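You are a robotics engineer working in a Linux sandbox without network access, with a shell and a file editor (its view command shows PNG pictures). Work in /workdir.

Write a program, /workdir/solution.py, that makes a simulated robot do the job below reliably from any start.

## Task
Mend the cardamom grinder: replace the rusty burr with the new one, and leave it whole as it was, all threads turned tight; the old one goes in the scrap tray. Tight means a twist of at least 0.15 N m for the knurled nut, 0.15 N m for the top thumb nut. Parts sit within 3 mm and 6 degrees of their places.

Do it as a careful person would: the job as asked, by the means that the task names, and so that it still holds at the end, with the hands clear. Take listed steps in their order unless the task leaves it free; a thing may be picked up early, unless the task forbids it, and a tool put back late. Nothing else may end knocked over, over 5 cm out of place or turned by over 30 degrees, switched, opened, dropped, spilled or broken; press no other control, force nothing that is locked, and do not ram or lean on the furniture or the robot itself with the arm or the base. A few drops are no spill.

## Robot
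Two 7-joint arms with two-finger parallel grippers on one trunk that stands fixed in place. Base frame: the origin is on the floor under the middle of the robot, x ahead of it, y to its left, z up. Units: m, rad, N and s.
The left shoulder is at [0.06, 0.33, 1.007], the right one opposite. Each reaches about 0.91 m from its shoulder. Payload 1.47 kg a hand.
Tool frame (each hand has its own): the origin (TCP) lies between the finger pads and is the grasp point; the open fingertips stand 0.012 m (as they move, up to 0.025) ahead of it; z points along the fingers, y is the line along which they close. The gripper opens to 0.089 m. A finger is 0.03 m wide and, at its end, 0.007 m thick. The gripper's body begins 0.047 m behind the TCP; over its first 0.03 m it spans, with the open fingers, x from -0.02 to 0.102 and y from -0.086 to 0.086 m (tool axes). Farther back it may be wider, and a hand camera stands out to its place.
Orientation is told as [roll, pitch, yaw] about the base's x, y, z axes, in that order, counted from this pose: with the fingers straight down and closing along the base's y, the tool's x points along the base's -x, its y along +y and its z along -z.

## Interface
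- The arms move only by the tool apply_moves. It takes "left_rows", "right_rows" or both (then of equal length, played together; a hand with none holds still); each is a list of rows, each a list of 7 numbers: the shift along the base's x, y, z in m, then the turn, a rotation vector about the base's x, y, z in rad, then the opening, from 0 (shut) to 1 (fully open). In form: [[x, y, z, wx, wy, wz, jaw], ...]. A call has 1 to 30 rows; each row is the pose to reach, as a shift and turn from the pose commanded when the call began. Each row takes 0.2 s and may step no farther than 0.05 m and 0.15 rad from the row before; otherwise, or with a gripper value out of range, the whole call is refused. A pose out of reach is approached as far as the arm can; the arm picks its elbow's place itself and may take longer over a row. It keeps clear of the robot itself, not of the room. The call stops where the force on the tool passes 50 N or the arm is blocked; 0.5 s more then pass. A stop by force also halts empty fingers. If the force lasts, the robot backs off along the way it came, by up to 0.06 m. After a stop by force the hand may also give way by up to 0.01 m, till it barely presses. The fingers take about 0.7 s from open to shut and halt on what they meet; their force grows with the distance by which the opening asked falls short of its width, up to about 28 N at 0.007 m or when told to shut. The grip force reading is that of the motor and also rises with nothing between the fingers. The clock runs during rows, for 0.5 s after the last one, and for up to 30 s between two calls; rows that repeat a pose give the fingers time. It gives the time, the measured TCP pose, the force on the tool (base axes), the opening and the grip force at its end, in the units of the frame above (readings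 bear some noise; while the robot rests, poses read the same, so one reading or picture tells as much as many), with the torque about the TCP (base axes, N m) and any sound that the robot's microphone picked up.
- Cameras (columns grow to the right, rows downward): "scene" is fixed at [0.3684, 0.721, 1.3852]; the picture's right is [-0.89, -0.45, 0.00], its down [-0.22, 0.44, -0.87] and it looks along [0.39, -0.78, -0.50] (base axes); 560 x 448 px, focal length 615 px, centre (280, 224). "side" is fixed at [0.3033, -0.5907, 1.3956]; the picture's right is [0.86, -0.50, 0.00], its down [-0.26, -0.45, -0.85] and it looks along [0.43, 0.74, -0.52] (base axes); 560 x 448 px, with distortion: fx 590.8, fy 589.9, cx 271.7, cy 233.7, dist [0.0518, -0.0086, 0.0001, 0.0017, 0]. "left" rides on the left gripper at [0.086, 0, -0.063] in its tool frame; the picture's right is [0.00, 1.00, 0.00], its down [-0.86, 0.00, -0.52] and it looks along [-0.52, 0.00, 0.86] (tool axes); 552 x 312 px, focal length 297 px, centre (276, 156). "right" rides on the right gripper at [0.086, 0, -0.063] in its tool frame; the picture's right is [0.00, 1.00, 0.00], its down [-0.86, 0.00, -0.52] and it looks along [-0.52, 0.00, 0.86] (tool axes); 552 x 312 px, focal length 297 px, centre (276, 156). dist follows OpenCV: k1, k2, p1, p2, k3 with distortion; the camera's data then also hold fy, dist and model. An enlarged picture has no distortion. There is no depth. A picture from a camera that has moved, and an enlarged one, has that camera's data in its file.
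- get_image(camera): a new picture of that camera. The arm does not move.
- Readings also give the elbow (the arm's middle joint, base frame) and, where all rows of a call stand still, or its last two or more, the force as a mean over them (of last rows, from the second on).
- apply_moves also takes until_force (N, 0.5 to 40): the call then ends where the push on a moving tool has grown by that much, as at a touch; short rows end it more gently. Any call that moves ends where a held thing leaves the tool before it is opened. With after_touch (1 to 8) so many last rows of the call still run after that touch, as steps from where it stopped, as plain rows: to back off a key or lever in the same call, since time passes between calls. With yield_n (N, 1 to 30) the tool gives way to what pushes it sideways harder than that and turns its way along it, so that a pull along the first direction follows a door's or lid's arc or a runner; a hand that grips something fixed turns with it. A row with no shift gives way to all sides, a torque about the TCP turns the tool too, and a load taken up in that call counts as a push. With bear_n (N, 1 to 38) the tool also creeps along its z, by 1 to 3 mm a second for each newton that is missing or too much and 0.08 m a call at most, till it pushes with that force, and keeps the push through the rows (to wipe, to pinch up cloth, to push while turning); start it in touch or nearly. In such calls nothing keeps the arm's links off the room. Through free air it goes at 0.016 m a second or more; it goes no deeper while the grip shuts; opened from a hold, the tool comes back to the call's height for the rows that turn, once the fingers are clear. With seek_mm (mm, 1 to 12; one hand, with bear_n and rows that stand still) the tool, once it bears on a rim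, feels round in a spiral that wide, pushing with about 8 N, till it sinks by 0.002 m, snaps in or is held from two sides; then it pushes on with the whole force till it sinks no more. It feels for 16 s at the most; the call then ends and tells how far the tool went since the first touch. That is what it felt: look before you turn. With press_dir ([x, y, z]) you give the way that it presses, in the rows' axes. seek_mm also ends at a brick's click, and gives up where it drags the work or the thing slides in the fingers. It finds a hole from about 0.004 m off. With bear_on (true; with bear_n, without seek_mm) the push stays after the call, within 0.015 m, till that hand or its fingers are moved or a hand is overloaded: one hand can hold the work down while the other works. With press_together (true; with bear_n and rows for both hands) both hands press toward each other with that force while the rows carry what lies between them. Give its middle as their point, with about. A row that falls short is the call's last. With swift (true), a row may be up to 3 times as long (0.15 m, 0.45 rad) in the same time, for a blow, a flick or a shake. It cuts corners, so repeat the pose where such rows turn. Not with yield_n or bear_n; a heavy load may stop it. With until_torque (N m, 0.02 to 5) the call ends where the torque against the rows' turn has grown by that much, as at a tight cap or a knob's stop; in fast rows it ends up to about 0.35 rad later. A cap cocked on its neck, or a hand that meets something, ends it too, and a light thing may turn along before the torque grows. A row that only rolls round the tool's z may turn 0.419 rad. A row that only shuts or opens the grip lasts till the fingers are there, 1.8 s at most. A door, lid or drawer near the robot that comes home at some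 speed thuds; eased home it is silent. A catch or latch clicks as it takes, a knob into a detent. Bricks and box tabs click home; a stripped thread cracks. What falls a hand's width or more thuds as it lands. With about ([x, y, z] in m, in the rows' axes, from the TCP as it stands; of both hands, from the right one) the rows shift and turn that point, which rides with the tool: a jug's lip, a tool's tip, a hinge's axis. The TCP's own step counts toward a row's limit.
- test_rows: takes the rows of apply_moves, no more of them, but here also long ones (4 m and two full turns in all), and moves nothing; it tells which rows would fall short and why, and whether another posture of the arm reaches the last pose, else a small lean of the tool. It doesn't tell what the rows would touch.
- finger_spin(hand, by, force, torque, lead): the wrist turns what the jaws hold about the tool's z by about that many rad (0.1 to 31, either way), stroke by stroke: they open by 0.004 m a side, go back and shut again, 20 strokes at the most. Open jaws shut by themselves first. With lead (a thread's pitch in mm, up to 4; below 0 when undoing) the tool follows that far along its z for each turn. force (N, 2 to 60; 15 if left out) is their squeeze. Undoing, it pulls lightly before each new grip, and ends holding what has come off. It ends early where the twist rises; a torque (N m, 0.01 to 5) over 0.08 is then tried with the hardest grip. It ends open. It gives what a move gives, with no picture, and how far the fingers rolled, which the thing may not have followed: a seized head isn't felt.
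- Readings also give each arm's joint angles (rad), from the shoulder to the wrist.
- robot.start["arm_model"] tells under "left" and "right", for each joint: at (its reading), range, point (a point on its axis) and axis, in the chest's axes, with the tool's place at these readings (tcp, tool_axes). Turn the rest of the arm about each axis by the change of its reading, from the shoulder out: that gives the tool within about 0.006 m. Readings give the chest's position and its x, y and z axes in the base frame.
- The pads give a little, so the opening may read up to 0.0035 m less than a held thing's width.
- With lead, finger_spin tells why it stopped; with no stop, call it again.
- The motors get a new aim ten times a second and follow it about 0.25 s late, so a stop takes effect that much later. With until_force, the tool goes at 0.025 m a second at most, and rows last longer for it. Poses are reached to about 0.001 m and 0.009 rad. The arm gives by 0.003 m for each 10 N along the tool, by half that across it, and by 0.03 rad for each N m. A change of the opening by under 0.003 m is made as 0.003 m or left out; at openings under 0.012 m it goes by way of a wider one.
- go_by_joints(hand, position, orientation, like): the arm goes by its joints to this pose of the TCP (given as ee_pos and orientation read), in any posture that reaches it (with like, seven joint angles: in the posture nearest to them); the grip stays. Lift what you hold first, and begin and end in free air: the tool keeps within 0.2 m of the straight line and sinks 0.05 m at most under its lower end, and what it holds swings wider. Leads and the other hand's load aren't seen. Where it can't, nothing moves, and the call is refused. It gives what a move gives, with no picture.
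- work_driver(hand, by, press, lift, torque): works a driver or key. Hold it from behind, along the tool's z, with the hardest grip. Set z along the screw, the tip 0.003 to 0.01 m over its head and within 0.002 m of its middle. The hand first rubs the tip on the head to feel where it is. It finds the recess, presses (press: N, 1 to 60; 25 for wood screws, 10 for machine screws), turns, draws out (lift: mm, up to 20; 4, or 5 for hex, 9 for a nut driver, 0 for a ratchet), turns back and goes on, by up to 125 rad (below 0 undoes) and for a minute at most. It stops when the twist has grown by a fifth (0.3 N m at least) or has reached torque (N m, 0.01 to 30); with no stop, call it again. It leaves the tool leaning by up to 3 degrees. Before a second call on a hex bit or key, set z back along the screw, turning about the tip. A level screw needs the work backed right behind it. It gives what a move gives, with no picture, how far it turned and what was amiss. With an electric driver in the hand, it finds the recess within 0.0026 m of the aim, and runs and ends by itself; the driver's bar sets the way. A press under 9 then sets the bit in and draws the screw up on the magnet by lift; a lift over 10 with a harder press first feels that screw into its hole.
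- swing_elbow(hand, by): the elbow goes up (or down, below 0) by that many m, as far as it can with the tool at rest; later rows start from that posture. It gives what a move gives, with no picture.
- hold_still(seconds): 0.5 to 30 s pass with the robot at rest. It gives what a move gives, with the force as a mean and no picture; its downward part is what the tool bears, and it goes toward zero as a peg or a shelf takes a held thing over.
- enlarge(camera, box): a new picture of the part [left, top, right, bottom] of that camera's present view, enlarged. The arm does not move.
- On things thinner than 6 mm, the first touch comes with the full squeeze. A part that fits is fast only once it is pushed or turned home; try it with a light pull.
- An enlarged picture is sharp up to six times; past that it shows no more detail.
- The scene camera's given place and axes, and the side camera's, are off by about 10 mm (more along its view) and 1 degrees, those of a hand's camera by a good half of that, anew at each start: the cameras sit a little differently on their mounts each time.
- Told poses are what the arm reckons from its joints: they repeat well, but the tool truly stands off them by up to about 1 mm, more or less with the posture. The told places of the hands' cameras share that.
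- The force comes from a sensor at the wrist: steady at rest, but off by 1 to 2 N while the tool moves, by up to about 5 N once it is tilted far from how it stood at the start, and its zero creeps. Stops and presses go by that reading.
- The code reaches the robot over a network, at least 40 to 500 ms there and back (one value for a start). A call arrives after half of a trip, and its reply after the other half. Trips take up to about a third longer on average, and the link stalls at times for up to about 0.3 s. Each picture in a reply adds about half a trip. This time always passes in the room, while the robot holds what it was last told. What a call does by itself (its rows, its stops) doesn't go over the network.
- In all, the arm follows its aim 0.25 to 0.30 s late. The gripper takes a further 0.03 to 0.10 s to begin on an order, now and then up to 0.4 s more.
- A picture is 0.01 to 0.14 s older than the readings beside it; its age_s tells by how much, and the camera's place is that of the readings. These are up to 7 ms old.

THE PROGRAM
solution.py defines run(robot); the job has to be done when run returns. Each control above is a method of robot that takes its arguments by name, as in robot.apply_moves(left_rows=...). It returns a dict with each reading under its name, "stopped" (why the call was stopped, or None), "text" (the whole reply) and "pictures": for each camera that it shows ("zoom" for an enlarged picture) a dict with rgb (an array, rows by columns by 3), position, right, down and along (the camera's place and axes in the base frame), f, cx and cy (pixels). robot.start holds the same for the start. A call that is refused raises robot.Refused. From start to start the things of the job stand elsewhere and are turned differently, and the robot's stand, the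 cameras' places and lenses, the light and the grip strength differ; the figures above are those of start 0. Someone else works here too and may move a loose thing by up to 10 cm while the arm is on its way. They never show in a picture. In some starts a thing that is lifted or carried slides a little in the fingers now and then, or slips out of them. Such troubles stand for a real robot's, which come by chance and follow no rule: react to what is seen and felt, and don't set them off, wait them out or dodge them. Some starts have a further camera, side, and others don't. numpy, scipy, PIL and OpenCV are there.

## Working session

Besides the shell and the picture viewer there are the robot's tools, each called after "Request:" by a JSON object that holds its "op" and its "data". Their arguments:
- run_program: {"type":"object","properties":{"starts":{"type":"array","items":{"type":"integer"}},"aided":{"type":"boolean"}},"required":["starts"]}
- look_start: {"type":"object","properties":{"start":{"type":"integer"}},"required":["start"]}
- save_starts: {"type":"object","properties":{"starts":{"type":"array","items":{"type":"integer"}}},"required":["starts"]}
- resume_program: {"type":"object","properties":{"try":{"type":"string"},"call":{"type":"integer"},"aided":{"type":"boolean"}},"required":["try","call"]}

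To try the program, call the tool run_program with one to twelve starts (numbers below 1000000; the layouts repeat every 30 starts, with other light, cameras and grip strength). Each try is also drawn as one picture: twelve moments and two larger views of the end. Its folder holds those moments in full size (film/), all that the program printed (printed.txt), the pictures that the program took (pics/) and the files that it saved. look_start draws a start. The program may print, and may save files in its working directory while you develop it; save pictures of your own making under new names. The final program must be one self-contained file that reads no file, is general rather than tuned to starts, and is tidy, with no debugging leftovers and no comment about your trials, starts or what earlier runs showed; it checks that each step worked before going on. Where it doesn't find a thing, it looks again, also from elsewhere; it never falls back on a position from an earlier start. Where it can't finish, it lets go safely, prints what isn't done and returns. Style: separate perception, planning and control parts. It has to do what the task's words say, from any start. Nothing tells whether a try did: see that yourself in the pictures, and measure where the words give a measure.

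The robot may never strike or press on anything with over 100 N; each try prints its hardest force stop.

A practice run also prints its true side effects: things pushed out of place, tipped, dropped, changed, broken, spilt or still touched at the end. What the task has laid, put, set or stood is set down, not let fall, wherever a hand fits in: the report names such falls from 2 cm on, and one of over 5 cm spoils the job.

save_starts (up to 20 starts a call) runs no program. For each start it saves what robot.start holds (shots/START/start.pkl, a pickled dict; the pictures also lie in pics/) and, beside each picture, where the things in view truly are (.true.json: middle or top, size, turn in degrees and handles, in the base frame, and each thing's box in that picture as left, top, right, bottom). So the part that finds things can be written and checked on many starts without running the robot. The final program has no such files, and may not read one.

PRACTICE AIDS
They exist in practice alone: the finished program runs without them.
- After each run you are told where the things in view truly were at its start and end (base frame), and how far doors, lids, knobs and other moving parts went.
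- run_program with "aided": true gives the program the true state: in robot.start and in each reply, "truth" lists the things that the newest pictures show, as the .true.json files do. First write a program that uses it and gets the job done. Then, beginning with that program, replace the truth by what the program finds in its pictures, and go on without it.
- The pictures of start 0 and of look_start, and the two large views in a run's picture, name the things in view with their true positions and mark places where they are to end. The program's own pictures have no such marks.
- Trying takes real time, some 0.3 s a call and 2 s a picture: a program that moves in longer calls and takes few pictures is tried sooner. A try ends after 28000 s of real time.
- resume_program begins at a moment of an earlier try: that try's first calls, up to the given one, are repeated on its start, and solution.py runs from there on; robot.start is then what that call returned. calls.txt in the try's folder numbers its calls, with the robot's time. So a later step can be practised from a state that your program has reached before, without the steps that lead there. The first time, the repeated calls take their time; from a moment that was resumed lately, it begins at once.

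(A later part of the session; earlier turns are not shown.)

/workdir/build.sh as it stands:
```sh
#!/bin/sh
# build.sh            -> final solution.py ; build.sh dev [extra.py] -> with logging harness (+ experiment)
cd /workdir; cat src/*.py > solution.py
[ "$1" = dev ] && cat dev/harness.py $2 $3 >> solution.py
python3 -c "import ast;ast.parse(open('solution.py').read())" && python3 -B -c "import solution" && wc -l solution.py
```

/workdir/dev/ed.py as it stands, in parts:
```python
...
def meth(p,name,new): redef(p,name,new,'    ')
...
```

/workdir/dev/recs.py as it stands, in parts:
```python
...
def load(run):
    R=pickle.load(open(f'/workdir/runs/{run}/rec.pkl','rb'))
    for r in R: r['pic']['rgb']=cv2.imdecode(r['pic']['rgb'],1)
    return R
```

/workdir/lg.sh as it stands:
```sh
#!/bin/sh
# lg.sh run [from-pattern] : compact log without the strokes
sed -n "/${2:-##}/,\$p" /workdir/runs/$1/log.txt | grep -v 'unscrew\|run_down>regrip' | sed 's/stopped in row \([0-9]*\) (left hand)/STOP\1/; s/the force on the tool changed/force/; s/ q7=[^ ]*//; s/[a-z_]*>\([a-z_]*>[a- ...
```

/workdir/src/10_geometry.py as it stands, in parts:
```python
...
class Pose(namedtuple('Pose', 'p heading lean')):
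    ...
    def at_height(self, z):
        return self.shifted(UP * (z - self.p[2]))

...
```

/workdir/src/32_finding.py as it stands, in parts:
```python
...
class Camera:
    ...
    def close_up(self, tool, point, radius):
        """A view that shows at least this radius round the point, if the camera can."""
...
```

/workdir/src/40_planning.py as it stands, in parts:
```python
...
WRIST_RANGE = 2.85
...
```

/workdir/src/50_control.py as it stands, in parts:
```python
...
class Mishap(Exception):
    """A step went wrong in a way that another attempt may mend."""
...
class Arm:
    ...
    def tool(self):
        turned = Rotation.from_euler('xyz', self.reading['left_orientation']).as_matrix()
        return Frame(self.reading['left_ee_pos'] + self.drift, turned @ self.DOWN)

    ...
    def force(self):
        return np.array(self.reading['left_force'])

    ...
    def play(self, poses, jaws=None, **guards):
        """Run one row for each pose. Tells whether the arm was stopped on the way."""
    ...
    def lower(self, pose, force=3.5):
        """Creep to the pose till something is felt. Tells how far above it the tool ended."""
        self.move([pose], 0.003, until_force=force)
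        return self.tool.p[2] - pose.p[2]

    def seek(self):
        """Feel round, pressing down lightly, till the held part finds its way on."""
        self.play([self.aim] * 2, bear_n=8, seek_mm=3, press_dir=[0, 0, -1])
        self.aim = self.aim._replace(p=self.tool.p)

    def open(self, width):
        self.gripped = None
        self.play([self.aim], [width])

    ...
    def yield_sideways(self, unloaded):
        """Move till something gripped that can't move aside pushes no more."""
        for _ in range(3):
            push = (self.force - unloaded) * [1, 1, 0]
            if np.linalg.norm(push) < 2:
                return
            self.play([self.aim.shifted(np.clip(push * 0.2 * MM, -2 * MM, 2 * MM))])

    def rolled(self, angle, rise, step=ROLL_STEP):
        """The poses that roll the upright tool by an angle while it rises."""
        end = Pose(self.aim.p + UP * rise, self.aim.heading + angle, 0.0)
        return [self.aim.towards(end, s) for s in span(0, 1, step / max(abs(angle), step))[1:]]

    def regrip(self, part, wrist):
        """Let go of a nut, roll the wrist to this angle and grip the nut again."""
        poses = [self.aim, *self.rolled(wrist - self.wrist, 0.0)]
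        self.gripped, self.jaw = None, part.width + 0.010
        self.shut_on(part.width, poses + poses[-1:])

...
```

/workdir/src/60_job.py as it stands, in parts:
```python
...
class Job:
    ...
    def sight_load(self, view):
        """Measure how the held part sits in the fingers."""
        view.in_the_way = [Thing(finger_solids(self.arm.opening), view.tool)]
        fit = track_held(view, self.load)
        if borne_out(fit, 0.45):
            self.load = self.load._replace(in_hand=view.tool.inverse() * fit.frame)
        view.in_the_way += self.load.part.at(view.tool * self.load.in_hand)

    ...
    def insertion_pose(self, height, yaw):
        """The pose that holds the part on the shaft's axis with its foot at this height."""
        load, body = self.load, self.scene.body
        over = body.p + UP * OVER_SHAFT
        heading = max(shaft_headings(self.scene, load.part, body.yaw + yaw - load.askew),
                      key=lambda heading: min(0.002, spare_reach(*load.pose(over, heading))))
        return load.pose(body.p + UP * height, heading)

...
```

```bash
cd /workdir && ./lg.sh 036_start231 '## fit knurled' 170 | grep -v 'track\|~ body\|pic[0-9]' | head -120
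```

```text
## fit knurled nut call 212
 pick (array([.704 .261 .762]) np.float64(.01) .0 .033 True)
 ~ hopper stack e=[ .6 -.4 -.8] yaw=-106.6/-107.0 tilt=.4/0 [ .1 . 76.1]
213 t=471.4 pick_up>travel r15 p=[.7035 .2616 .8307] F=[.4 -.7 -.4] Mz=.02 w=.0455 
 ~ knurled nut e=[ .5 -.3 -1. ] yaw=.4/67.0 tilt=.2/0 
215 t=473.4 pick_up>reach_down r2 p=[.7039 .2617 .7739] F=[.4 -.3 .0] Mz=.05 w=.0455 
216 t=475.1 reach_down>lower r4 p=[.7034 .2613 .7627] F=[.4 -.2 -.1] Mz=.03 w=.0455 
217 t=476.6 pick_up>shut_on r1 p=[.7033 .2613 .7628] F=[.6 -.5 -.1] Mz=.02 w=.0311 d nut[.703 .262 .742]y67t0 
 ~ load knurled nut [ .2 . 26.1] e=[ 1.5 -.5 -1. ] yaw=.4/67.0 tilt=.2/0
218 t=478.4 fit>pick_up r4 p=[.7037 .2611 .8128] F=[.3 -.7 -1.0] Mz=.02 w=.0311 d nut[.704 .261 .792]y67t0 
219 t=481.9 put_on>travel r12 p=[.6445 .0717 .944] F=[.4 -.9 -.8] Mz=.02 w=.0311 d nut[.644 .072 .923]y43t1 
 ~ load knurled nut [ .2 .1 25.9] e=[ .9 . -1. ] yaw=-24.0/43.0 tilt=.3/1
221 t=483.6 fit>put_on r1 p=[.6447 .0717 .9332] F=[.1 -.5 -.5] Mz=.03 w=.0311 d nut[.645 .072 .912]y43t1 
222 t=486.9 slide_down>lower r11 p=[.6442 .0718 .904] F=[.5 -.5 .0] Mz=.02 w=.0311 d nut[.644 .072 .883]y43t0 STOP11: force 
223 t=489.8 put_on>start_thread r10 p=[.6439 .0717 .9038] F=[-2.1 1.3 1.0] Mz=.06 w=.0311 d nut[.644 .072 .883]y-26t0 burr[.742 -.127 .756]y-117t0 
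224 t=491.7 start_thread>tug r5 p=[.6439 .0717 .9039] F=[-.2 -.1 -1.3] Mz=.02 w=.0311 STOP5: force 
225 t=492.8 start_thread>tug r1 p=[.6439 .0717 .9039] F=[.3 -.3 -.6] Mz=.02 w=.0311 
226 t=494.1 let_go>open r1 p=[.644 .0718 .9031] F=[.5 -.6 -.4] Mz=.02 w=.0455 
 ~ knurled nut stack e=[ 1.3 -.1 -.7] yaw=-92.6/-26.0 tilt=.1/0 [ . . 141.5]
227 t=495.2 run_down>reach_for_nut r1 p=[.6438 .0719 .9043] F=[.1 -.5 -.1] Mz=.02 w=.0455 
229 t=500.4 run_down>yield_sideways r1 p=[.6449 .0713 .9053] F=[.1 -.7 2.0] Mz=.05 w=.0311 
230 t=505.0 run_down>run_down r14 p=[.645 .0718 .9043] F=[1.9 .5 2.5] Mz=.03 w=.0311 ring[.644 .072 .816]y-100t0 d nut[.644 .072 .882]y22t0 
232 t=514.0 run_down>run_down r14 p=[.6442 .0719 .9024] F=[-3.0 1.3 .0] Mz=.03 w=.0311 d nut[.644 .072 .881]y67t0 burr[.743 -.127 .756]y-117t0 
234 t=523.1 run_down>run_down r14 p=[.6442 .0719 .9015] F=[-2.7 1.3 .2] Mz=.04 w=.0311 ring[.645 .072 .816]y-100t0 d nut[.644 .072 .88]y112t0 
236 t=529.1 run_down>yield_sideways r1 p=[.6445 .0717 .9009] F=[-2.1 .6 .0] Mz=.04 w=.0329 
237 t=530.2 run_down>yield_sideways r1 p=[.6445 .0717 .9009] F=[-.3 -.4 -.2] Mz=.05 w=.0329 
238 t=534.3 run_down>run_down r14 p=[.6441 .0717 .9] F=[1.2 1.7 -.5] Mz=.03 w=.0325 d nut[.644 .072 .879]y162t0 
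240 t=540.6 run_down>yield_sideways r1 p=[.6444 .0715 .9002] F=[1.2 .1 .0] Mz=.04 w=.0336 ring[.644 .072 .816]y-100t0 
241 t=545.1 run_down>run_down r14 p=[.6446 .072 .8993] F=[.1 -.9 -.2] Mz=-.01 w=.0336 ring[.645 .072 .816]y-100t0 d nut[.644 .072 .878]y-145t0 
243 t=555.5 run_down>run_down r14 p=[.644 .0719 .8973] F=[-.5 -.5 -.3] Mz=.0 w=.0339 d nut[.644 .072 .877]y-92t0 
245 t=564.5 run_down>run_down r8 p=[.6441 .0714 .8984] F=[-.3 -.5 2.9] Mz=.04 w=.0336 d nut[.644 .072 .876]y83t0 
246 t=566.8 run_down>run_down r20 p=[.6439 .0715 .8982] F=[.3 -.8 .7] Mz=-.01 w=.0333 ring[.644 .072 .816]y-100t0 d nut[.644 .072 .876]y46t0 STOP8: the torque grew by the
247 t=568.1 run_down>open r1 p=[.6439 .0715 .8981] F=[.0 -.3 -.2] Mz=.04 w=.0465 d nut[.644 .072 .876]y47t0 
 ~ knurled nut stack e=[ 1.3 -.1 -1.2] yaw=-105.5/47.0 tilt=.1/0 [ . . 134.]
248 t=569.5 yaw_error>rise r2 p=[.6445 .0712 .9418] F=[.2 -.5 -.2] Mz=.03 w=.0465 
249 t=570.9 yaw_error>travel r2 p=[.6445 .0714 .945] F=[.0 -.8 -.2] Mz=.01 w=.0333 
 ~ hopper stack e=[ .3 -.4 -.9] yaw=-106.6/-107.0 tilt=.1/0 [ . . 76.]
251 t=574.9 reach_for_nut>travel r11 p=[.644 .0711 .9446] F=[.1 -.5 -.3] Mz=.04 w=.0465 
252 t=576.2 reach_for_nut>reach_down r2 p=[.6436 .0716 .9076] F=[.4 -.6 .1] Mz=.02 w=.0465 
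253 t=577.9 it>reach_down>lower r4 p=[.6437 .0712 .8961] F=[.2 -.4 -.2] Mz=.02 w=.0465 
254 t=579.0 tighten>open r1 p=[.6437 .0711 .8965] F=[-.1 -.7 -.3] Mz=.02 w=.043 
255 t=582.3 fit>regrip>shut_on r9 p=[.6443 .0717 .8967] F=[1.4 .7 -.1] Mz=.04 w=.0339 
256 t=583.6 tighten>tighten r2 p=[.6442 .0717 .8967] F=[2.5 1.0 -.2] Mz=.08 w=.0339 d nut[.644 .072 .876]y43t0 
257 t=585.0 tighten>tighten r2 p=[.6442 .0717 .8967] F=[2.3 1.1 .0] Mz=.21 w=.0339 d nut[.644 .072 .876]y40t0 
258 t=586.3 tighten>tighten r2 p=[.644 .0718 .8966] F=[2.1 1.5 .2] Mz=.26 w=.0339 d nut[.644 .072 .876]y39t0 
259 t=587.6 tighten>tighten r2 p=[.6439 .0719 .8966] F=[2.3 1.9 .1] Mz=.2 w=.0336 d nut[.644 .072 .876]y38t0 burr[.742 -.127 .756]y-117t0 
260 t=588.9 tighten>tighten r2 p=[.6438 .072 .8966] F=[2.1 1.7 .1] Mz=.13 w=.0336 
261 t=590.2 tighten>tighten r2 p=[.6438 .0721 .8966] F=[2.7 1.7 -.3] Mz=.07 w=.0333 opper[.645 .071 .842]y-107t0 
262 t=591.5 tighten>tighten r2 p=[.6439 .0718 .8967] F=[2.2 2.1 .1] Mz=.01 w=.0325 
263 t=592.8 tighten>tighten r2 p=[.644 .0714 .8967] F=[.6 1.1 -.1] Mz=-.07 w=.0318 
264 t=594.1 tighten>tighten r2 p=[.6441 .0714 .8967] F=[.9 -.2 .1] Mz=.3 w=.0311 
265 t=595.4 tighten>tighten r2 p=[.6441 .0714 .8967] F=[.2 -.3 .0] Mz=.33 w=.0311 d nut[.644 .072 .876]y35t0 
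266 t=596.8 tighten>tighten r2 p=[.6441 .0715 .8967] F=[-.2 -.5 .0] Mz=.42 w=.0315 d nut[.644 .072 .876]y32t0 
267 t=598.1 tighten>tighten r2 p=[.6441 .0715 .8967] F=[.1 -1.0 .0] Mz=.49 w=.0315 body[.644 .072 .82]y-106t0 d nut[.644 .072 .876]y30t0 
268 t=599.4 tighten>tighten r2 p=[.6441 .0715 .8967] F=[-.6 -.7 .1] Mz=.51 w=.0315 d nut[.644 .072 .876]y29t0 
269 t=600.7 tighten>tighten r2 p=[.6441 .0716 .8967] F=[-.1 -.9 .2] Mz=.58 w=.0315 d nut[.644 .072 .876]y28t0 
270 t=602.0 tighten>open r1 p=[.6438 .0711 .8968] F=[.3 -.5 .1] Mz=.03 w=.0458 
The knurled nut is tight: .56 N m.
271 t=603.4 yaw_error>rise r2 p=[.6433 .0717 .9406] F=[.3 -.6 -.2] Mz=.01 w=.0458 
272 t=609.8 yaw_error>travel r27 p=[.6436 .0714 .9446] F=[.0 -.6 .2] Mz=.02 w=.0329 
 ~ hopper stack e=[-.1 .4 -.9] yaw=-106.8/-107.0 tilt=.1/0 [ . . 76.]
274 t=613.7 sight_on_shaft>travel r11 p=[.644 .0708 .9456] F=[.3 -1.0 .2] Mz=.0 w=.0458 
## fit crank call 275
 pick (array([.751 .16 .763]) np.float64(.32) .0 .022 True)
 ~ knurled nut stack e=[ 1.2 -.5 -.8] yaw=-105.7/28.0 tilt=.4/0 [ -. -.2 134.5]
276 t=617.4 pick_up>travel r8 p=[.7505 .1601 .8337] F=[.6 -.4 .7] Mz=.02 w=.0347 cpu=.7
 ~ crank e=[ 1.1 -.8 -1. ] yaw=18.6/19.0 tilt=.2/0 
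278 t=619.3 pick_up>reach_down r2 p=[.7501 .16 .779] F=[-.1 -.7 .6] Mz=.02 w=.0347 
279 t=621.2 reach_down>lower r5 p=[.7502 .16 .7639] F=[-.2 -.5 .2] Mz=.02 w=.0347 
280 t=622.8 pick_up>shut_on r1 p=[.7503 .1599 .7643] F=[.1 -.5 .4] Mz=.01 w=.022 crank[.779 .169 .752]y19t0 
 ~ load crank [ .5 . 25.7] e=[ 1.1 .4 -1. ] yaw=18.6/19.0 tilt=.2/0
281 t=624.4 fit>pick_up r4 p=[.7501 .1599 .815] F=[.1 -.3 -.4] Mz=.02 w=.022 crank[.779 .17 .802]y19t0 
282 t=629.4 put_on>travel r20 p=[.645 .0721 .9439] F=[.4 -.4 -1.0] Mz=.02 w=.022 crank[.627 .048 .931]y-127t1 
 ~ load crank [ .5 .1 27.4] e=[ .7 .2 -.6] yaw=-126.8/-126.0 tilt=.0/1
284 t=631.2 fit>put_on r1 p=[.6437 .0719 .9338] F=[-.4 -.7 -.3] Mz=.03 w=.022 crank[.626 .047 .921]y-127t1 
285 t=634.2 slide_down>lower r10 p=[.6444 .0714 .9086] F=[.1 -.7 .0] Mz=.02 w=.022 crank[.626 .047 .896]y-127t0 STOP10: force 
286 t=635.6 let_go>open r1 p=[.6443 .0714 .9086] F=[.0 -.7 -.1] Mz=.02 w=.0353 crank[.625 .046 .894]y-126t7 
 ~ crank stack e=[1.9 1. 1.1] yaw=-127.2/-126.0 tilt=.2/7 [ . . 144.]
287 t=637.1 fit>rise r2 p=[.6436 .0712 .9428] F=[-.2 -.8 -.3] Mz=.01 w=.0353 
288 t=638.2 sight_on_shaft>travel r1 p=[.6444 .0716 .9439] F=[.1 -.8 -.2] Mz=.01 w=.0353 
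## fit thumb nut call 289
 pick (array([.702 .202 .762]) np.float64(-.31) .0 .024 True)
 ~ crank stack e=[.7 .2 1.3] yaw=-126.8/-126.0 tilt=4.9/7 [ .2 -.3 146.6]
290 t=643.4 pick_up>travel r15 p=[.7002 .2025 .8308] F=[.1 -.3 .0] Mz=.01 w=.0381 cpu=.6
 ~ thumb nut e=[ 1. -.2 -1. ] yaw=-17.6/59.0 tilt=.2/0 
292 t=645.3 pick_up>reach_down r2 p=[.7007 .2016 .787] F=[.2 -.5 .3] Mz=.04 w=.0381 
293 t=647.9 reach_down>lower r8 p=[.701 .202 .7633] F=[.2 -.6 .1] Mz=.02 w=.0381 
294 t=649.4 pick_up>shut_on r1 p=[.701 .202 .7635] F=[-.1 -.7 .3] Mz=.02 w=.0234 
 ~ load thumb nut [ .1 . 26.6] e=[ 1.1 -. -1. ] yaw=-17.6/59.0 tilt=.2/0
295 t=651.1 fit>pick_up r4 p=[.7001 .2017 .8131] F=[.0 -.7 -1.1] Mz=.03 w=.0234 b nut[.701 .202 .797]y59t0 
296 t=654.0 put_on>travel r10 p=[.6441 .0721 .9455] F=[.5 -.4 -.4] Mz=.01 w=.0234 b nut[.644 .072 .929]y53t1 
 ~ load thumb nut [ .1 . 27. ] e=[ .8 .2 -1.2] yaw=-23.6/53.0 tilt=.9/0
298 t=655.7 fit>put_on r1 p=[.6444 .0717 .9339] F=[.0 -.5 -.4] Mz=.03 w=.0234 b nut[.645 .071 .918]y53t0 
299 t=657.6 slide_down>lower r4 p=[.644 .0714 .9253] F=[-.1 -.8 .1] Mz=.03 w=.0234 b nut[.644 .072 .909]y53t0 STOP4: force 
300 t=660.5 put_on>start_thread r10 p=[.6441 .0717 .9251] F=[.4 -.7 .1] Mz=.04 w=.0234 b nut[.644 .072 .909]y-16t0 
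301 t=662.5 start_thread>tug r5 p=[.6441 .0717 .9251] F=[-.3 -.6 -1.4] Mz=.03 w=.0234 STOP5: force 
302 t=663.6 start_thread>tug r1 p=[.6441 .0717 .9251] F=[-.1 -.8 -.7] Mz=.03 w=.0234 
303 t=664.9 let_go>open r1 p=[.644 .0717 .9252] F=[-.1 -.8 -.1] Mz=.04 w=.0367 
 ~ thumb nut stack e=[ 1.6 -.8 -.8] yaw=-92.4/-16.0 tilt=.1/0 [ . . 162.]
304 t=666.0 run_down>reach_for_nut r1 p=[.6439 .0718 .9259] F=[.1 -.7 .0] Mz=.03 w=.0367 
306 t=673.8 run_down>run_down r14 p=[.6445 .0717 .9257] F=[-.8 -.1 2.7] Mz=.04 w=.0234 b nut[.644 .072 .908]y31t0 
308 t=682.4 run_down>run_down r14 p=[.6436 .0719 .9244] F=[-.5 -.2 -.1] Mz=.01 w=.0234 b nut[.644 .072 .907]y82t0 
310 t=691.4 run_down>run_down r14 p=[.6448 .0713 .9237] F=[.1 -.3 2.0] Mz=.06 w=.0241 b nut[.644 .072 .906]y133t0 
312 t=700.8 run_down>run_down r14 p=[.6443 .0718 .9228] F=[-.1 -.4 2.4] Mz=.06 w=.0241 crank[.625 .047 .894]y-129t5 b nut[.644 .072 .906]y-175t0 
314 t=707.4 run_down>run_down r14 p=[.6441 .0715 .9223] F=[.0 -.7 -.1] Mz=.04 w=.0234 crank[.625 .047 .894]y-127t5 b nut[.644 .072 .905]y131t0 STOP4: the torque grew by t
315 t=708.7 run_down>open r1 p=[.6441 .0715 .9223] F=[.0 -.8 -.4] Mz=.02 w=.0367 
 ~ thumb nut stack e=[ 1.5 -.8 -2.8] yaw=-105.7/131.0 tilt=.1/0 [ . . 156.]
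316 t=710.0 yaw_error>rise r2 p=[.6441 .0713 .9533] F=[.2 -.7 -.2] Mz=.03 w=.0367 
317 t=716.5 yaw_error>travel r27 p=[.6441 .0717 .9454] F=[.3 -.7 -.4] Mz=.04 w=.0336 
 ~ crank stack e=[1.4 .5 1.3] yaw=-128.6/-127.0 tilt=.2/5 [ . . 144.]
319 t=721.3 reach_for_nut>travel r15 p=[.6438 .0716 .945] F=[.4 -.9 -.2] Mz=.04 w=.0367 
320 t=722.4 reach_for_nut>reach_down r1 p=[.6438 .0715 .9419] F=[-.2 -1.1 .2] Mz=.03 w=.0367 
321 t=724.9 >reach_down>lower r8 p=[.6435 .0716 .9194] F=[.1 -.7 -.1] Mz=.03 w=.0367 
322 t=727.6 fit>regrip>shut_on r6 p=[.6437 .0713 .9193] F=[2.4 -1.6 .0] Mz=.01 w=.0234 
323 t=728.7 loosen>yield_sideways r1 p=[.6437 .0713 .9193] F=[.8 -.9 -.1] Mz=.03 w=.0234 
324 t=731.2 square_up>loosen r8 p=[.6441 .0719 .9197] F=[2.6 .4 -.1] Mz=.05 w=.0234 crank[.625 .047 .894]y-127t6 b nut[.644 .072 .906]y-49t0 
325 t=732.5 loosen>open r1 p=[.6443 .0711 .92] F=[.2 -.8 .2] Mz=.02 w=.0371 
 ~ thumb nut stack e=[ 1.4 -.7 -2.8] yaw=-105.8/-49.0 tilt=.2/0 [ . . 156.5]
326 t=733.8 yaw_error>rise r2 p=[.6443 .0718 .9536] F=[.5 -.8 -.3] Mz=.02 w=.0371 
327 t=740.0 yaw_error>travel r26 p=[.6442 .0711 .9453] F=[.2 -.9 -.1] Mz=.04 w=.0343 
```

```bash
cd /workdir && python3 - <<'E'
import re,json,glob
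def calls(r):
    L=[l.split() for l in open(f'/workdir/runs/{r}/calls.txt')]
    t=[0]+[float(l[1]) for l in L]
    return [(int(l[0]),l[3],round(t[i+1]-t[i],1)) for i,l in enumerate(L)]
c=calls('035_start236')
out=[]
for n,k,d in c:
    out.append(f'[{n}]P' if k=='enlarge' else f'{d}')
print(' '.join(out))
print()
c=calls('036_start236')
print(' '.join(f'[{n}]P' if k=='enlarge' else f'{d}' for n,k,d in c))
E
```

```text
3.1 3.4 [3]P [4]P [5]P [6]P 3.6 [8]P 2.5 [10]P 2.1 [12]P 3.3 [14]P 14.6 [16]P [17]P [18]P [19]P 3.0 [21]P [22]P [23]P [24]P 2.5 [26]P [27]P [28]P [29]P 3.2 [31]P [32]P [33]P [34]P 3.5 [36]P [37]P [38]P [39]P 3.1 [41]P 1.1 2.4 3.4 3.6 5.0 3.5 4.9 3.6 4.8 3.6 5.0 3.6 4.8 3.6 4.8 3.6 4.8 3.6 1.8 1.0 5.4 [63]P 1.5 2.1 1.6 1.4 [68]P 4.6 [70]P 1.1 1.8 1.2 1.4 5.6 [76]P 1.7 2.1 1.1 1.4 [81]P 2.4 [83]P 1.4 1.7 3.4 4.4 4.8 1.0 3.6 5.6 3.6 5.7 3.6 5.4 3.6 5.4 3.6 4.7 3.6 5.4 3.6 1.8 1.4 5.4 [106]P 1.5 2.0 1.2 1.2 [111]P 3.3 [113]P 1.4 2.3 1.2 2.6 4.2 [119]P 1.6 2.0 1.2 1.3 [124]P 2.7 [126]P 1.6 1.7 1.8 2.6 4.0 [132]P 1.7 2.1 1.2 1.4 [137]P 2.9 [139]P 1.6 2.0 1.1 2.6 2.9 [145]P 1.6 2.1 1.2 1.2 [150]P 2.8 [152]P 1.3 1.9 1.2 1.6 3.0 [158]P 1.1 6.8 2.0 1.2 1.6 1.0 [165]P 1.5 2.7 [168]P 1.5 1.8 1.8 1.5 3.5 [174]P 1.1 6.8 1.6 [178]P 1.8 [180]P 13.3 1.0 1.3 1.2 1.2 [186]P 3.3 [188]P 1.1 2.4 1.2 1.6 3.2 [194]P 1.1 6.8 1.5 1.2 1.4 1.0 [201]P 3.4 [203]P 1.3 1.6 1.8 1.6 3.2 [209]P 1.2 3.1 2.8 1.8 1.0 1.2 1.0 3.9 4.9 5.3 4.0 5.0 4.7 5.3 4.0 4.7 4.8 5.4 5.2 5.3 2.4 2.6 1.2 1.3 5.1 [235]P 3.4 1.2 1.6 1.0 3.4 1.2 1.2 1.1 1.2 1.2 1.2 1.2 1.2 1.2 1.2 1.2 1.2 1.2 1.2 1.2 1.1 4.0 5.0 4.4 1.2 1.3 6.8 1.2 [264]P 3.5 [266]P 3.4 [268]P 2.9 [270]P 1.3 2.4 1.2 1.6 2.7 [276]P 1.7 1.9 1.2 1.2 [281]P 2.2 [283]P 1.5 1.8 1.2 1.6 5.6 1.0 [290]P 1.3 3.0 1.1 1.3 1.0 [296]P 4.7 [298]P 1.4 2.4 1.3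 1.6 2.8 [304]P 1.4 1.7 2.8 2.0 1.0 [310]P 2.8 1.7 [313]P 1.7 [315]P 8.1 1.3 2.8 1.8 1.0 1.2 1.0 3.7 3.6 4.8 3.7 4.7 3.6 4.8 3.6 4.8 4.0 4.8 3.7 4.7 2.2 2.9 1.2 1.3 2.2 [341]P 4.5 0.9 2.4 1.0 3.2 1.2 1.2 1.2 1.2 1.2 1.2 1.2 1.2 1.2 1.2 1.1 1.2 1.2 1.2 1.3 1.2 4.0 4.8 4.6 1.2 1.2 2.0 [369]P 1.2 4.0 [372]P 1.1 2.7 [375]P [376]P [377]P [378]P 1.3 1.1

3.1 3.4 [3]P [4]P [5]P [6]P 3.3 [8]P 2.3 [10]P 2.3 [12]P 3.2 [14]P 5.8 [16]P [17]P [18]P [19]P 2.9 [21]P [22]P [23]P [24]P 3.2 [26]P [27]P [28]P [29]P 4.0 [31]P [32]P [33]P [34]P 4.3 [36]P [37]P [38]P [39]P 3.9 [41]P 1.9 2.4 3.6 1.0 3.6 4.7 3.6 4.8 3.6 4.7 3.6 4.8 3.6 4.7 3.6 4.8 3.6 4.7 3.8 1.8 1.0 5.5 [64]P 1.6 2.1 1.6 1.2 [69]P 4.6 [71]P 1.2 1.8 1.2 1.4 5.9 [77]P 1.7 2.1 1.2 1.2 [82]P 2.4 [84]P 1.4 1.5 3.4 3.6 5.4 3.6 4.8 3.6 5.3 3.6 4.8 3.6 5.3 3.6 5.0 3.5 4.8 3.8 1.7 1.4 5.8 [106]P 1.8 2.0 1.1 1.3 [111]P 3.8 [113]P 1.5 2.4 1.2 2.6 4.5 [119]P 1.6 2.0 1.2 1.2 [124]P 2.7 [126]P 1.6 1.8 1.7 2.6 4.2 [132]P 1.5 2.2 1.2 2.0 [137]P 3.4 [139]P 2.4 2.0 1.2 2.6 2.9 [145]P 1.6 2.2 1.2 1.2 [150]P 2.8 [152]P 1.4 2.0 1.2 1.6 2.9 [158]P 1.2 6.8 1.9 1.2 1.6 1.0 [165]P 1.7 2.5 [168]P 1.4 1.8 1.7 1.6 3.4 [174]P 1.5 6.8 1.7 [178]P 1.6 [180]P 15.0 1.0 1.1 1.3 1.4 [186]P 3.4 [188]P 1.1 2.4 1.4 1.7 3.2 [194]P 1.3 7.1 [197]P 1.9 1.3 1.4 1.0 [202]P 4.1 [204]P 1.3 1.6 1.4 1.5 1.4 2.3 [211]P 3.7 [213]P [214]P [215]P [216]P 5.6 [218]P 2.1 1.6 1.2 1.4 1.5 2.2 [225]P 2.9 [227]P [228]P [229]P [230]P 5.5 [232]P 1.5 1.6 2.1 1.8 2.8 [238]P 1.2 3.0 2.8 1.7 1.2 1.2 1.1 4.4 4.1 4.8 3.6 5.3 3.7 4.8 4.0 5.0 5.1 4.8 4.0 5.0 2.8 2.0 1.2 1.3 4.4 [264]P 3.4 1.2 1.6 1.6 3.4 1.2 1.2 1.1 1.3 1.2 1.2 1.1 1.3 1.2 1.1 1.4 1.2 1.2 1.2 1.1 1.2 1.2 1.3 1.6 [289]P 3.6 [291]P 3.6 [293]P 1.5 1.8 1.1 1.6 4.4 [299]P 1.2 3.1 1.2 1.3 1.0 [305]P 4.9 [307]P 1.5 2.4 1.4 1.5 2.9 [313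]P 1.4 1.7 [316]P 1.6 [318]P 7.1 1.2 2.8 1.8 1.0 1.2 1.0 3.7 4.6 4.8 3.6 4.8 1.0 4.3 4.9 3.6 5.0 4.8 4.7 4.0 4.9 2.1 2.8 1.2 1.3 2.2 [345]P 4.1 1.0 2.4 1.5 3.4 1.2 1.2 1.2 1.2 1.2 1.3 1.1 1.2 1.2 1.2 1.2 1.4 1.2 1.2 1.2 1.1 4.2 4.8 4.6 1.2 1.3 2.1 [373]P 1.3 4.2 [376]P 1.2 2.7 [379]P [380]P [381]P [382]P 1.3 1.0
```

```bash
cd /workdir && ./lg.sh 036_start236 '## fit grinding' 210 | grep -v 'track\|pic[0-9]' | head -32; grep -n '^181 \|^319 ' runs/036_start236/log.txt; echo; ./lg.sh 036_start236 '## fit thumb' 210 | grep -v 'track\|pic[0-9]' | head -26; echo; for r in runs/031_* runs/034_*; do echo -n "$(grep -c '>seek' $r/log.txt) "; done
```

```text
## fit grinding ring call 165
 pick (array([.7 .312 .774]) np.float64(.01) .66 .0455 True)
 ~ body e=[ 1.1 -.3 -.9] yaw=71.7/-108.0 tilt=.1/0 
 ~ new burr stack e=[ 1.3 -.3 -.1] yaw=-20.0/49.0 tilt=.4/0 [ .2 -.2 68. ]
166 t=343.9 travel>rise r1 p=[.6101 .1303 .9463] F=[-.4 -.9 -.6] Mz=.09 w=.0312 cpu=.6
167 t=346.4 pick_up>travel r8 p=[.6996 .3117 .8346] F=[-.9 -.9 -.6] Mz=.07 w=.058 
 ~ grinding ring e=[ .8 -.3 -1.2] yaw=.7/-88.0 tilt=.3/0 
169 t=348.0 pick_up>reach_down r2 p=[.7004 .3117 .7898] F=[-.5 -.8 -.4] Mz=.06 w=.058 
170 t=349.8 reach_down>lower r5 p=[.7002 .3116 .7755] F=[-.8 -.8 -.6] Mz=.08 w=.058 
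171 t=351.5 pick_up>shut_on r1 p=[.7003 .3117 .7756] F=[-.8 -.6 -.6] Mz=.05 w=.046 ring[.704 .312 .748]y-88t0 
 ~ load grinding ring [-20.8 -. 32.8] e=[ .8 .5 -1.2] yaw=.6/-88.0 tilt=.3/0
172 t=353.1 fit>pick_up r4 p=[.6995 .3121 .8249] F=[-.4 -.9 -2.2] Mz=.07 w=.046 ring[.703 .313 .797]y-88t0 
173 t=356.5 put_on>travel r12 p=[.6115 .1288 .9568] F=[-.9 -.9 -2.6] Mz=.09 w=.046 ring[.615 .128 .929]y-109t0 
 ~ body e=[ .9 -.4 -.8] yaw=71.7/-108.0 tilt=.1/0 
 ~ load grinding ring [-22.4 .2 32. ] e=[-.1 -.7 -1.1] yaw=-19.9/-109.0 tilt=4.3/0
175 t=358.2 fit>put_on r1 p=[.6108 .1301 .9462] F=[-.6 -.9 -2.8] Mz=.11 w=.046 ring[.616 .129 .919]y-109t4 
176 t=365.0 slide_down>lower r30 p=[.6111 .1296 .856] F=[-.6 -.9 -2.2] Mz=.1 w=.046 ring[.616 .128 .828]y-109t4 
177 t=366.7 slide_down>lower r5 p=[.6103 .1301 .8474] F=[-3.1 .1 -1.2] Mz=.07 w=.046 ring[.615 .129 .82]y-109t4 STOP5: force 
 ~ load grinding ring [-22.6 .2 32.2] e=[ .6 -.1 -1.6] yaw=-20.1/-109.0 tilt=.8/4
179 t=368.6 slide_down>lower r3 p=[.6098 .1302 .8468] F=[-1.5 -.3 -2.2] Mz=.1 w=.046 ring[.615 .129 .819]y-109t5 STOP3: force 
 ~ load grinding ring [-22.7 .1 32.3] e=[-.1 . -1.3] yaw=-20.0/-109.0 tilt=.8/5
181 t=383.8 slide_down>seek r2 p=[.6106 .1293 .8413] F=[-2.2 -.6 -1.2] Mz=.12 w=.046 ring[.615 .129 .816]y-108t0 the left tool went since the first touch: [.0009 -.001 - STOP2: it sank and bears again or is 
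182 t=384.8 slide_down>lower r1 p=[.6108 .1295 .8413] F=[-1.5 -.9 -1.0] Mz=.12 w=.046 
183 t=385.9 let_go>open r1 p=[.6109 .1295 .8414] F=[-.8 -.9 -1.1] Mz=.12 w=.0583 
 ~ grinding ring stack e=[ .8 -.3 -.8] yaw=-20.0/-108.0 tilt=.1/0 [ . . 68.]
184 t=387.2 fit>rise r2 p=[.6106 .1297 .8776] F=[-.8 -.9 -.9] Mz=.11 w=.0583 
185 t=388.6 sight_on_shaft>travel r2 p=[.6109 .1296 .9451] F=[-.5 -1.0 -.9] Mz=.1 w=.0583 
## fit hopper call 186
 pick (array([.579 .28 .801]) np.float64(.0) .0 .02 True)
 ~ body e=[ 1. -.4 -.9] yaw=71.6/-108.0 tilt=.1/0 
 ~ grinding ring stack e=[ 1.2 -.6 . ] yaw=-20.1/-108.0 tilt=1.9/0 [-.1 .1 69. ]
187 t=392.3 pick_up>travel r8 p=[.5788 .2795 .8509] F=[-.4 .0 -.2] Mz=.01 w=.0336 cpu=.9
327:181 t=383.8 fit>put_on>slide_down>seek r2 p=[0.6106, 0.1293, 0.8413] q7=0.6,-0.4,-0.6 F=[-2.2, -0.6, -1.2] Mz=0.12 w=0.046  ring[0.615, 0.129, 0.816]y-108t0 the left tool went since the first touch: [0.0009, -0.001, - stopped in row 2 (left hand): it sank and bears again, or is 
594:319 t=643.8 fit>put_on>slide_down>seek r2 p=[0.6158, 0.1279, 0.9247] q7=0.1,1.1,-0.1 F=[-1.1, 0.4, 0.5] Mz=0.02 w=0.0236  body[0.615, 0.129, 0.82]y-109t0  burr[0.616, 0.129, 0.82]y49t0 opper[0.616, 0.129, 0.842]y-109t0 d nut[0.615, 0.129, 0.876]y32t0 b nut[0.615, 0.129, 0.909]y48t0 the left tool went since the first touch: [-0.0018, 0.0002,  stopped in row 2 (left hand): it sank and bears again, or is 

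## fit thumb nut call 305
 pick (array([.658 .262 .762]) np.float64(-.0) .0 .024 True)
 ~ body e=[ .8 -.2 -.9] yaw=71.4/-108.0 tilt=.0/0 
 ~ crank stack e=[ .1 -.5 .7] yaw=-130.3/-130.0 tilt=5.2/6 [ -.2 .1 146.4]
306 t=621.2 pick_up>travel r17 p=[.6571 .2616 .831] F=[-.2 -.3 .1] Mz=.0 w=.038 cpu=.7
 ~ thumb nut e=[ .4 .2 -.9] yaw=-.0/69.0 tilt=.2/0 
308 t=623.0 pick_up>reach_down r2 p=[.6568 .2615 .7852] F=[-.4 -.2 -.1] Mz=.01 w=.038 
309 t=625.4 reach_down>lower r8 p=[.6575 .2617 .7631] F=[-.7 .0 .3] Mz=.0 w=.038 
310 t=626.8 pick_up>shut_on r1 p=[.6576 .2616 .7635] F=[-.7 .1 .4] Mz=.01 w=.0236 crank[.595 .105 .894]y-130t7 b nut[.657 .262 .748]y69t0 
 ~ load thumb nut [-.6 -. 27.6] e=[ .4 .4 -1.9] yaw=-.0/69.0 tilt=.2/0
311 t=628.3 fit>pick_up r4 p=[.6575 .2621 .8136] F=[-.3 -.2 -.2] Mz=.0 w=.0236 b nut[.657 .263 .798]y69t0 
312 t=631.2 put_on>travel r10 p=[.6165 .1278 .9457] F=[-.3 .1 -.2] Mz=.0 w=.0236 b nut[.616 .129 .93]y50t1 
 ~ body e=[ .6 -.2 -1.5] yaw=72.1/-108.0 tilt=.1/0 
 ~ load thumb nut [-2.3 .1 27.8] e=[-.9 -.1 -2.2] yaw=-19.7/49.0 tilt=.3/0
314 t=632.8 fit>put_on r1 p=[.6166 .1285 .9341] F=[-.3 .0 -.3] Mz=.0 w=.0236 b nut[.617 .129 .918]y50t1 
315 t=634.5 slide_down>lower r4 p=[.6168 .1282 .929] F=[-.7 .0 -.3] Mz=.01 w=.0236 b nut[.617 .129 .913]y49t0 STOP4: force 
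 ~ load thumb nut [-1.7 .2 27.4] e=[-1. -. -1.4] yaw=-19.7/49.0 tilt=.5/0
317 t=636.4 slide_down>lower r3 p=[.6168 .1283 .9289] F=[-.9 -.1 -.1] Mz=.01 w=.0236 b nut[.617 .129 .913]y49t1 STOP3: force 
 ~ load thumb nut [-1.6 .1 27.2] e=[-.8 .1 -1.4] yaw=-19.6/49.0 tilt=.0/0
319 t=643.8 slide_down>seek r2 p=[.6158 .1279 .9247] F=[-1.1 .4 .5] Mz=.02 w=.0236 body[.615 .129 .82]y-109t0 burr[.616 .129 .82]y49t0 opper[.616 .129 .842]y-109t0 d nut[.615 .129 .876]y32t0 b nut[.615 .129 .90
320 t=645.0 slide_down>lower r1 p=[.6158 .1279 .9247] F=[-.6 .1 .4] Mz=.02 w=.0236 STOP1: force 
321 t=647.8 put_on>start_thread r10 p=[.615 .1278 .9243] F=[-1.1 .1 .4] Mz=.01 w=.0236 b nut[.615 .129 .909]y-22t0 
322 t=649.6 start_thread>tug r5 p=[.615 .1278 .9243] F=[-1.4 .3 -1.2] Mz=-.01 w=.0236 crank[.595 .105 .894]y-129t7 b nut[.615 .129 .909]y-21t0 STOP5: force 
323 t=650.6 start_thread>tug r1 p=[.615 .1278 .9243] F=[-.9 .2 -.6] Mz=-.01 w=.0236 
324 t=651.8 let_go>open r1 p=[.6151 .1278 .9244] F=[-.6 .0 -.1] Mz=.01 w=.0372 b nut[.615 .129 .909]y-22t0 
 ~ thumb nut stack e=[ .8 .1 -1. ] yaw=-88.9/-22.0 tilt=.1/0 [ . . 162.]

0 1 0 0 1 1 0 1 1 1 2 0 0 0 0 0 0 0 0 0 0 2 1 0 
```

```bash
cd /workdir && cat > solution.py <<'E'
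def run(robot):
    print(robot.start['stopped'], robot.start['left_ee_pos'], robot.start['left_force'], robot.start['left_grip_width'])
    print([l for l in robot.start['text'].split('\n') if not l.startswith(('left', 'right', 'time', 'chest'))])
E
```

```text
(no output)
```

Request:
{"op": "resume_program", "data": {"try": "035_start236", "call": 181}}

```text
start 236: the program ran to its end; ended at 386 s after 0 calls; force stops 1, the hardest at 50 N; side effects: cm body is still touched; cm ring is still touched; picture: runs/037_start236/film.png
truly, at the start (base frame, m): cardamom grinder body middle [0.614, 0.129, 0.82], turned -108.0 degrees; new burr middle [0.563, 0.011, 0.752], turned 84.0 degrees; grinding ring middle [0.614, 0.129, 0.816], turned -108.0 degrees; grinder hopper middle [0.614, 0.129, 0.842], turned -108.0 degrees; grinder crank middle [0.592, 0.109, 0.896], turned -138.0 degrees; knurled nut middle [0.614, 0.129, 0.876], turned -108.0 degrees; top thumb nut middle [0.614, 0.129, 0.903], turned -108.0 degrees; rusty burr middle [0.614, 0.129, 0.82], turned -108.0 degrees; scrap top [0.66, -0.032, 0.741], turned -90.0 degrees; small tea glass middle [0.56, 0.455, 0.764], turned -90.0 degrees; small tea glass middle [0.56, 0.54, 0.764], turned -90.0 degrees; small tea glass middle [0.65, 0.455, 0.764], turned -90.0 degrees; scrap tray middle [0.66, -0.032, 0.748], turned -90.0 degrees; dry tag middle [0.56, -0.368, 0.767], turned 0.0 degrees
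truly, at the end (base frame, m): cardamom grinder body middle [0.614, 0.129, 0.82], turned -108.0 degrees; new burr middle [0.614, 0.129, 0.82], turned 49.0 degrees; grinding ring middle [0.614, 0.128, 0.816], turned -97.0 degrees; grinder hopper middle [0.582, 0.281, 0.766], turned -180.0 degrees; grinder crank middle [0.704, 0.211, 0.752], turned -6.0 degrees; knurled nut middle [0.661, 0.323, 0.742], turned 56.0 degrees; top thumb nut middle [0.662, 0.263, 0.747], turned 69.0 degrees; rusty burr middle [0.662, -0.03, 0.756], turned -122.0 degrees; scrap top [0.66, -0.032, 0.741], turned -90.0 degrees; blue work board middle [0.655, 0.113, 0.731], turned -88.0 degrees; scrap tray middle [0.66, -0.032, 0.748], turned -90.0 degrees; clean tag middle [0.56, -0.408, 0.767], turned 0.0 degrees; small tea glass middle [0.65, 0.455, 0.764], turned -90.0 degrees; small tea glass middle [0.56, 0.455, 0.764], turned -90.0 degrees; dry tag middle [0.56, -0.368, 0.767], turned 0.0 degrees; carrier stem middle [0.745, 0.45, 0.82], turned -90.0 degrees
stopped in row 2 (left hand): the force on the tool passed its limit at 50 N (the readings are from after the stop); the commanded pose is now the measured one [0.611, 0.1282, 0.841] [-0.7, -0.7, -1.3] 0.0445
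['the left tool went since the first touch: [0.0, -0.0013, -0.0017]', 'stops so far: 1, the hardest at 50 N', 'stopped in row 2 (left hand): the force on the tool passed its limit at 50 N (the readings are from after the stop); the commanded pose is now the measured one']
```

```bash
cd /workdir && ./build.sh && python3 - <<'E'
import re,glob
for d in sorted(glob.glob('/workdir/runs/0[23]*')):
    try: L=open(d+'/log.txt').read().split('\n')
    except: continue
    part=''; zs=[]
    for i,l in enumerate(L):
        if l.startswith('##'): part=l[3:].split(' call')[0]
        if 'slide_down>lower' in l: zs.append((float(re.search(r'p=\[.*?, .*?, (.*?)\]',l)[1]),re.search(r'F=(\[.*?\])',l)[1]))
        if '>seek' in l:
            z=float(re.search(r'p=\[.*?, .*?, (.*?)\]',l)[1]); m=re.search(r'touch: \[(.*?, .*?),',l)
            print(d[-12:],part[4:],'sank %.1f'%((zs[-1][0]-z)*1e3),zs[-1][1],m and m[1],l.split('hand): ')[-1][:22])
E
```

```text
2209 solution.py
s/025_start0 new burr sank 58.2 [1.7, 0.6, -1.0] -0.0009, 0.0001 it sank and bears agai
s/025_start0 grinding ring sank 7.4 [0.0, -0.3, -0.1] -0.0029, 0.0009 it sank and bears agai
s/025_start0 hopper sank 43.3 [2.9, -1.0, -1.9] 0.0021, -0.0012 it sank and bears agai
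s/025_start0 crank sank 22.8 [-0.2, 0.4, 0.4] -0.0021, -0.0016 it sank and bears agai
s/025_start5 new burr sank 46.3 [0.9, 1.1, -0.6] -0.0011, 0.0001 it sank and bears agai
s/025_start5 grinding ring sank 7.6 [-0.2, -0.1, -0.4] -0.0029, -0.0003 it sank and bears agai
s/025_start5 hopper sank 11.8 [1.0, -0.7, -1.7] -0.0005, -0.0001 it sank and bears agai
s/025_start5 knurled nut sank 1.6 [0.4, 0.9, -0.3] 0.0005, 0.0005 200 t=424.3 fit>put_on
s/025_start5 crank sank 21.6 [-0.5, 0.0, -0.2] -0.0015, 0.0 it sank and bears agai
s/025_start5 thumb nut sank 3.4 [0.6, -1.3, 0.5] -0.0002, -0.0009 it sank and bears agai
026_start100 grinding ring sank 5.7 [-0.9, 0.2, -2.2] 0.0006, 0.0001 it sank and bears agai
026_start101 grinding ring sank 5.4 [-0.3, -0.6, -3.1] -0.0014, 0.0012 182 t=390.4 fit>put_on
027_start102 new burr sank 73.7 [-0.3, 2.0, 1.2] -0.0021, 0.0005 it sank and bears agai
027_start105 new burr sank 64.4 [0.3, -0.5, -0.7] -0.0011, 0.0003 it sank and bears agai
027_start106 new burr sank 27.1 [-0.2, -0.1, -0.6] -0.0018, -0.0003 it sank and bears agai
027_start108 new burr sank 63.1 [0.0, -2.2, -1.3] -0.0047, -0.0008 166 t=357.7 fit>put_on
027_start108 grinding ring sank 5.3 [-0.9, -1.1, -0.9] 0.0004, -0.0002 it sank and bears agai
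027_start108 hopper sank 25.5 [0.6, -0.3, -1.6] -0.003, -0.0015 208 t=447.4 fit>put_on
027_start109 grinding ring sank 4.1 [-0.6, 0.2, -0.9] -0.0001, 0.0004 it sank and bears agai
027_start111 new burr sank 31.2 [0.8, -1.2, -1.3] -0.0005, 0.0003 it sank and bears agai
027_start112 crank sank 19.9 [-0.5, 0.3, -0.7] -0.0014, 0.0007 it sank and bears agai
027_start113 new burr sank 74.0 [-0.1, 0.9, -2.0] -0.0017, 0.0001 it sank and bears agai
030_start119 hopper sank 25.5 [-0.3, -0.1, -1.5] 0.0002, 0.0016 201 t=459.5 fit>put_on
030_start120 grinding ring sank 4.2 [-1.4, -0.5, -0.4] -0.001, 0.0008 it sank and bears agai
030_start123 grinding ring sank 5.0 [-1.0, 1.0, -2.8] 0.0013, 0.0009 it sank and bears agai
031_start217 hopper sank 24.8 [-0.7, 0.4, -0.3] -0.0012, 0.0006 it sank and bears agai
031_start220 new burr sank 34.8 [2.5, -2.1, -1.9] -0.0018, 0.0004 it sank and bears agai
031_start221 new burr sank 44.7 [-3.0, -1.9, -1.3] -0.0003, 0.0003 it sank and bears agai
031_start223 new burr sank 64.8 [-0.5, -1.4, 1.4] -0.0016, 0.0003 it sank and bears agai
031_start224 thumb nut sank 2.8 [-1.4, 0.6, 0.3] -0.0004, 0.0004 it sank and bears agai
031_start225 grinding ring sank 4.1 [-0.7, 0.1, -1.5] -0.0014, 0.0002 it sank and bears agai
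031_start226 new burr sank 74.0 [-0.2, 0.9, -2.4] -0.0035, 0.0009 it sank and bears agai
031_start226 thumb nut sank 3.3 [-0.8, 0.6, -0.1] -0.0005, 0.0003 it sank and bears agai
033_start135 grinding ring sank 4.3 [-2.0, -2.2, -2.9] 0.0008, -0.0006 it sank and bears agai
033_start135 hopper sank 4.5 [1.2, -2.0, -2.4] 0.0014, 0.0 275 t=539.2 fit>put_on
033_start138 new burr sank 63.4 [-1.1, -1.0, -0.9] -0.0013, 0.0003 it sank and bears agai
033_start143 new burr sank 73.5 [-2.1, 0.2, 1.0] -0.0009, 0.0004 it sank and bears agai
034_start149 grinding ring sank 3.3 [-0.8, 0.4, -1.5] -0.0012, 0.0012 187 t=378.2 fit>put_on
034_start149 hopper sank 23.7 [-0.6, 0.4, -1.9] -0.0002, 0.0003 it sank and bears agai
034_start150 new burr sank 51.8 [-1.3, -1.7, 0.5] -0.0028, -0.0003 it sank and bears agai
036_start231 new burr sank 63.2 [-1.4, -1.3, -0.7] -0.0012, 0.0004 it sank and bears agai
036_start231 grinding ring sank 4.1 [-1.6, 0.2, -2.2] 0.0, 0.0004 it sank and bears agai
036_start236 grinding ring sank 5.5 [-1.5, -0.3, -2.2] 0.0009, -0.001 it sank and bears agai
036_start236 thumb nut sank 4.2 [-0.9, -0.1, -0.1] -0.0018, 0.0002 it sank and bears agai
```

```bash
cd /workdir && python3 - <<'E'
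import sys; sys.path.insert(0,'/workdir/dev'); from ed import *
meth(J,'slide_down','''
    def slide_down(self, height, yaw):
        """Lower the held part from over the shaft to this height. Tells whether it got there.

        Where it sticks it is pushed more firmly, and after that the hand feels round for the way.
        """
        arm, beyond = self.arm, 0.003
        near_enough = beyond + (0.0017 if self.load.part.pitch else 0.0032)
        goal = self.insertion_pose(height - beyond, yaw)
        for attempt in range(5):
            if arm.lower(goal, 8 if attempt else 3.5) < near_enough:
                return True
            foot = (arm.tool * self.load.in_hand).p
            self.sight_load(self.camera.close_up(arm.tool, foot + self.load.part.middle, 0.05))
            goal = goal.at_height(self.insertion_pose(height - beyond, yaw).p[2])
            if attempt and arm.tool.p[2] - goal.p[2] > near_enough:
                arm.seek()
                goal = arm.aim.at_height(goal.p[2])
        return False
''')
meth(C,'run_down','''
    def run_down(self, nut, turns):
        """Turn a nut down its thread till it meets resistance, due in about so many turns.

        Resistance that comes much too early counts only if a new grip meets it as well.
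        """
        unloaded, left, resisted = self.force, 2 * np.pi * turns - 1.0, False
        while left > -2 * np.pi * 2.5:
            if self.wrist < 0.6 - WRIST_RANGE or resisted or not self.gripped:
                self.regrip(nut, WRIST_RANGE)
                self.yield_sideways(unloaded)
            angle, heading = self.wrist + WRIST_RANGE, self.aim.heading
            if left > 0.3 and not resisted:
                angle, step = min(angle, left), self.ROLL_STEP
            else:
                angle, step = min(angle, 3.0), 0.12
            sink = nut.pitch * angle / (2 * np.pi) * (self.force[2] - unloaded[2] < 5)
            stopped = self.play(self.rolled(-angle, -sink, step), until_torque=0.08)
            left -= heading - self.aim.heading
            if stopped and (resisted or left < np.pi):
                return
            resisted = stopped
        raise Mishap('it does not take to its thread')
''')
E
python3 - <<'E'
# how early do true run-down stops come, in the logs at hand?
import re,glob,math
for d in sorted(glob.glob('/workdir/runs/03[146]*')):
    L=open(d+'/log.txt').read().split('\n'); out=[]
    for i,l in enumerate(L):
        if 'run_down>run_down' in l and 'torque grew' in l:
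            out.append(re.search(r' r(\d+) ',l)[1]+'/'+re.search(r'in row (\d+)',l)[1])
    print(d[-12:],*out,end=' | ')
E
./build.sh dev
```

```text
031_start216 | 031_start217 | 031_start218 | 031_start219 | 031_start220 | 031_start221 | 031_start222 | 031_start223 | 031_start224 | 031_start225 | 031_start226 | 031_start227 | 034_start132 21/12 23/10 | 034_start133 22/11 22/13 | 034_start137 | 034_start139 | 034_start144 | 034_start145 24/10 25/10 | 034_start146 | 034_start147 | 034_start148 | 034_start149 21/10 21/13 | 034_start150 | 034_start151 | 036_start231 20/8 14/4 25/4 | 036_start235 20/3 21/11 | 036_start236 22/7 24/11 | 2317 solution.py
```

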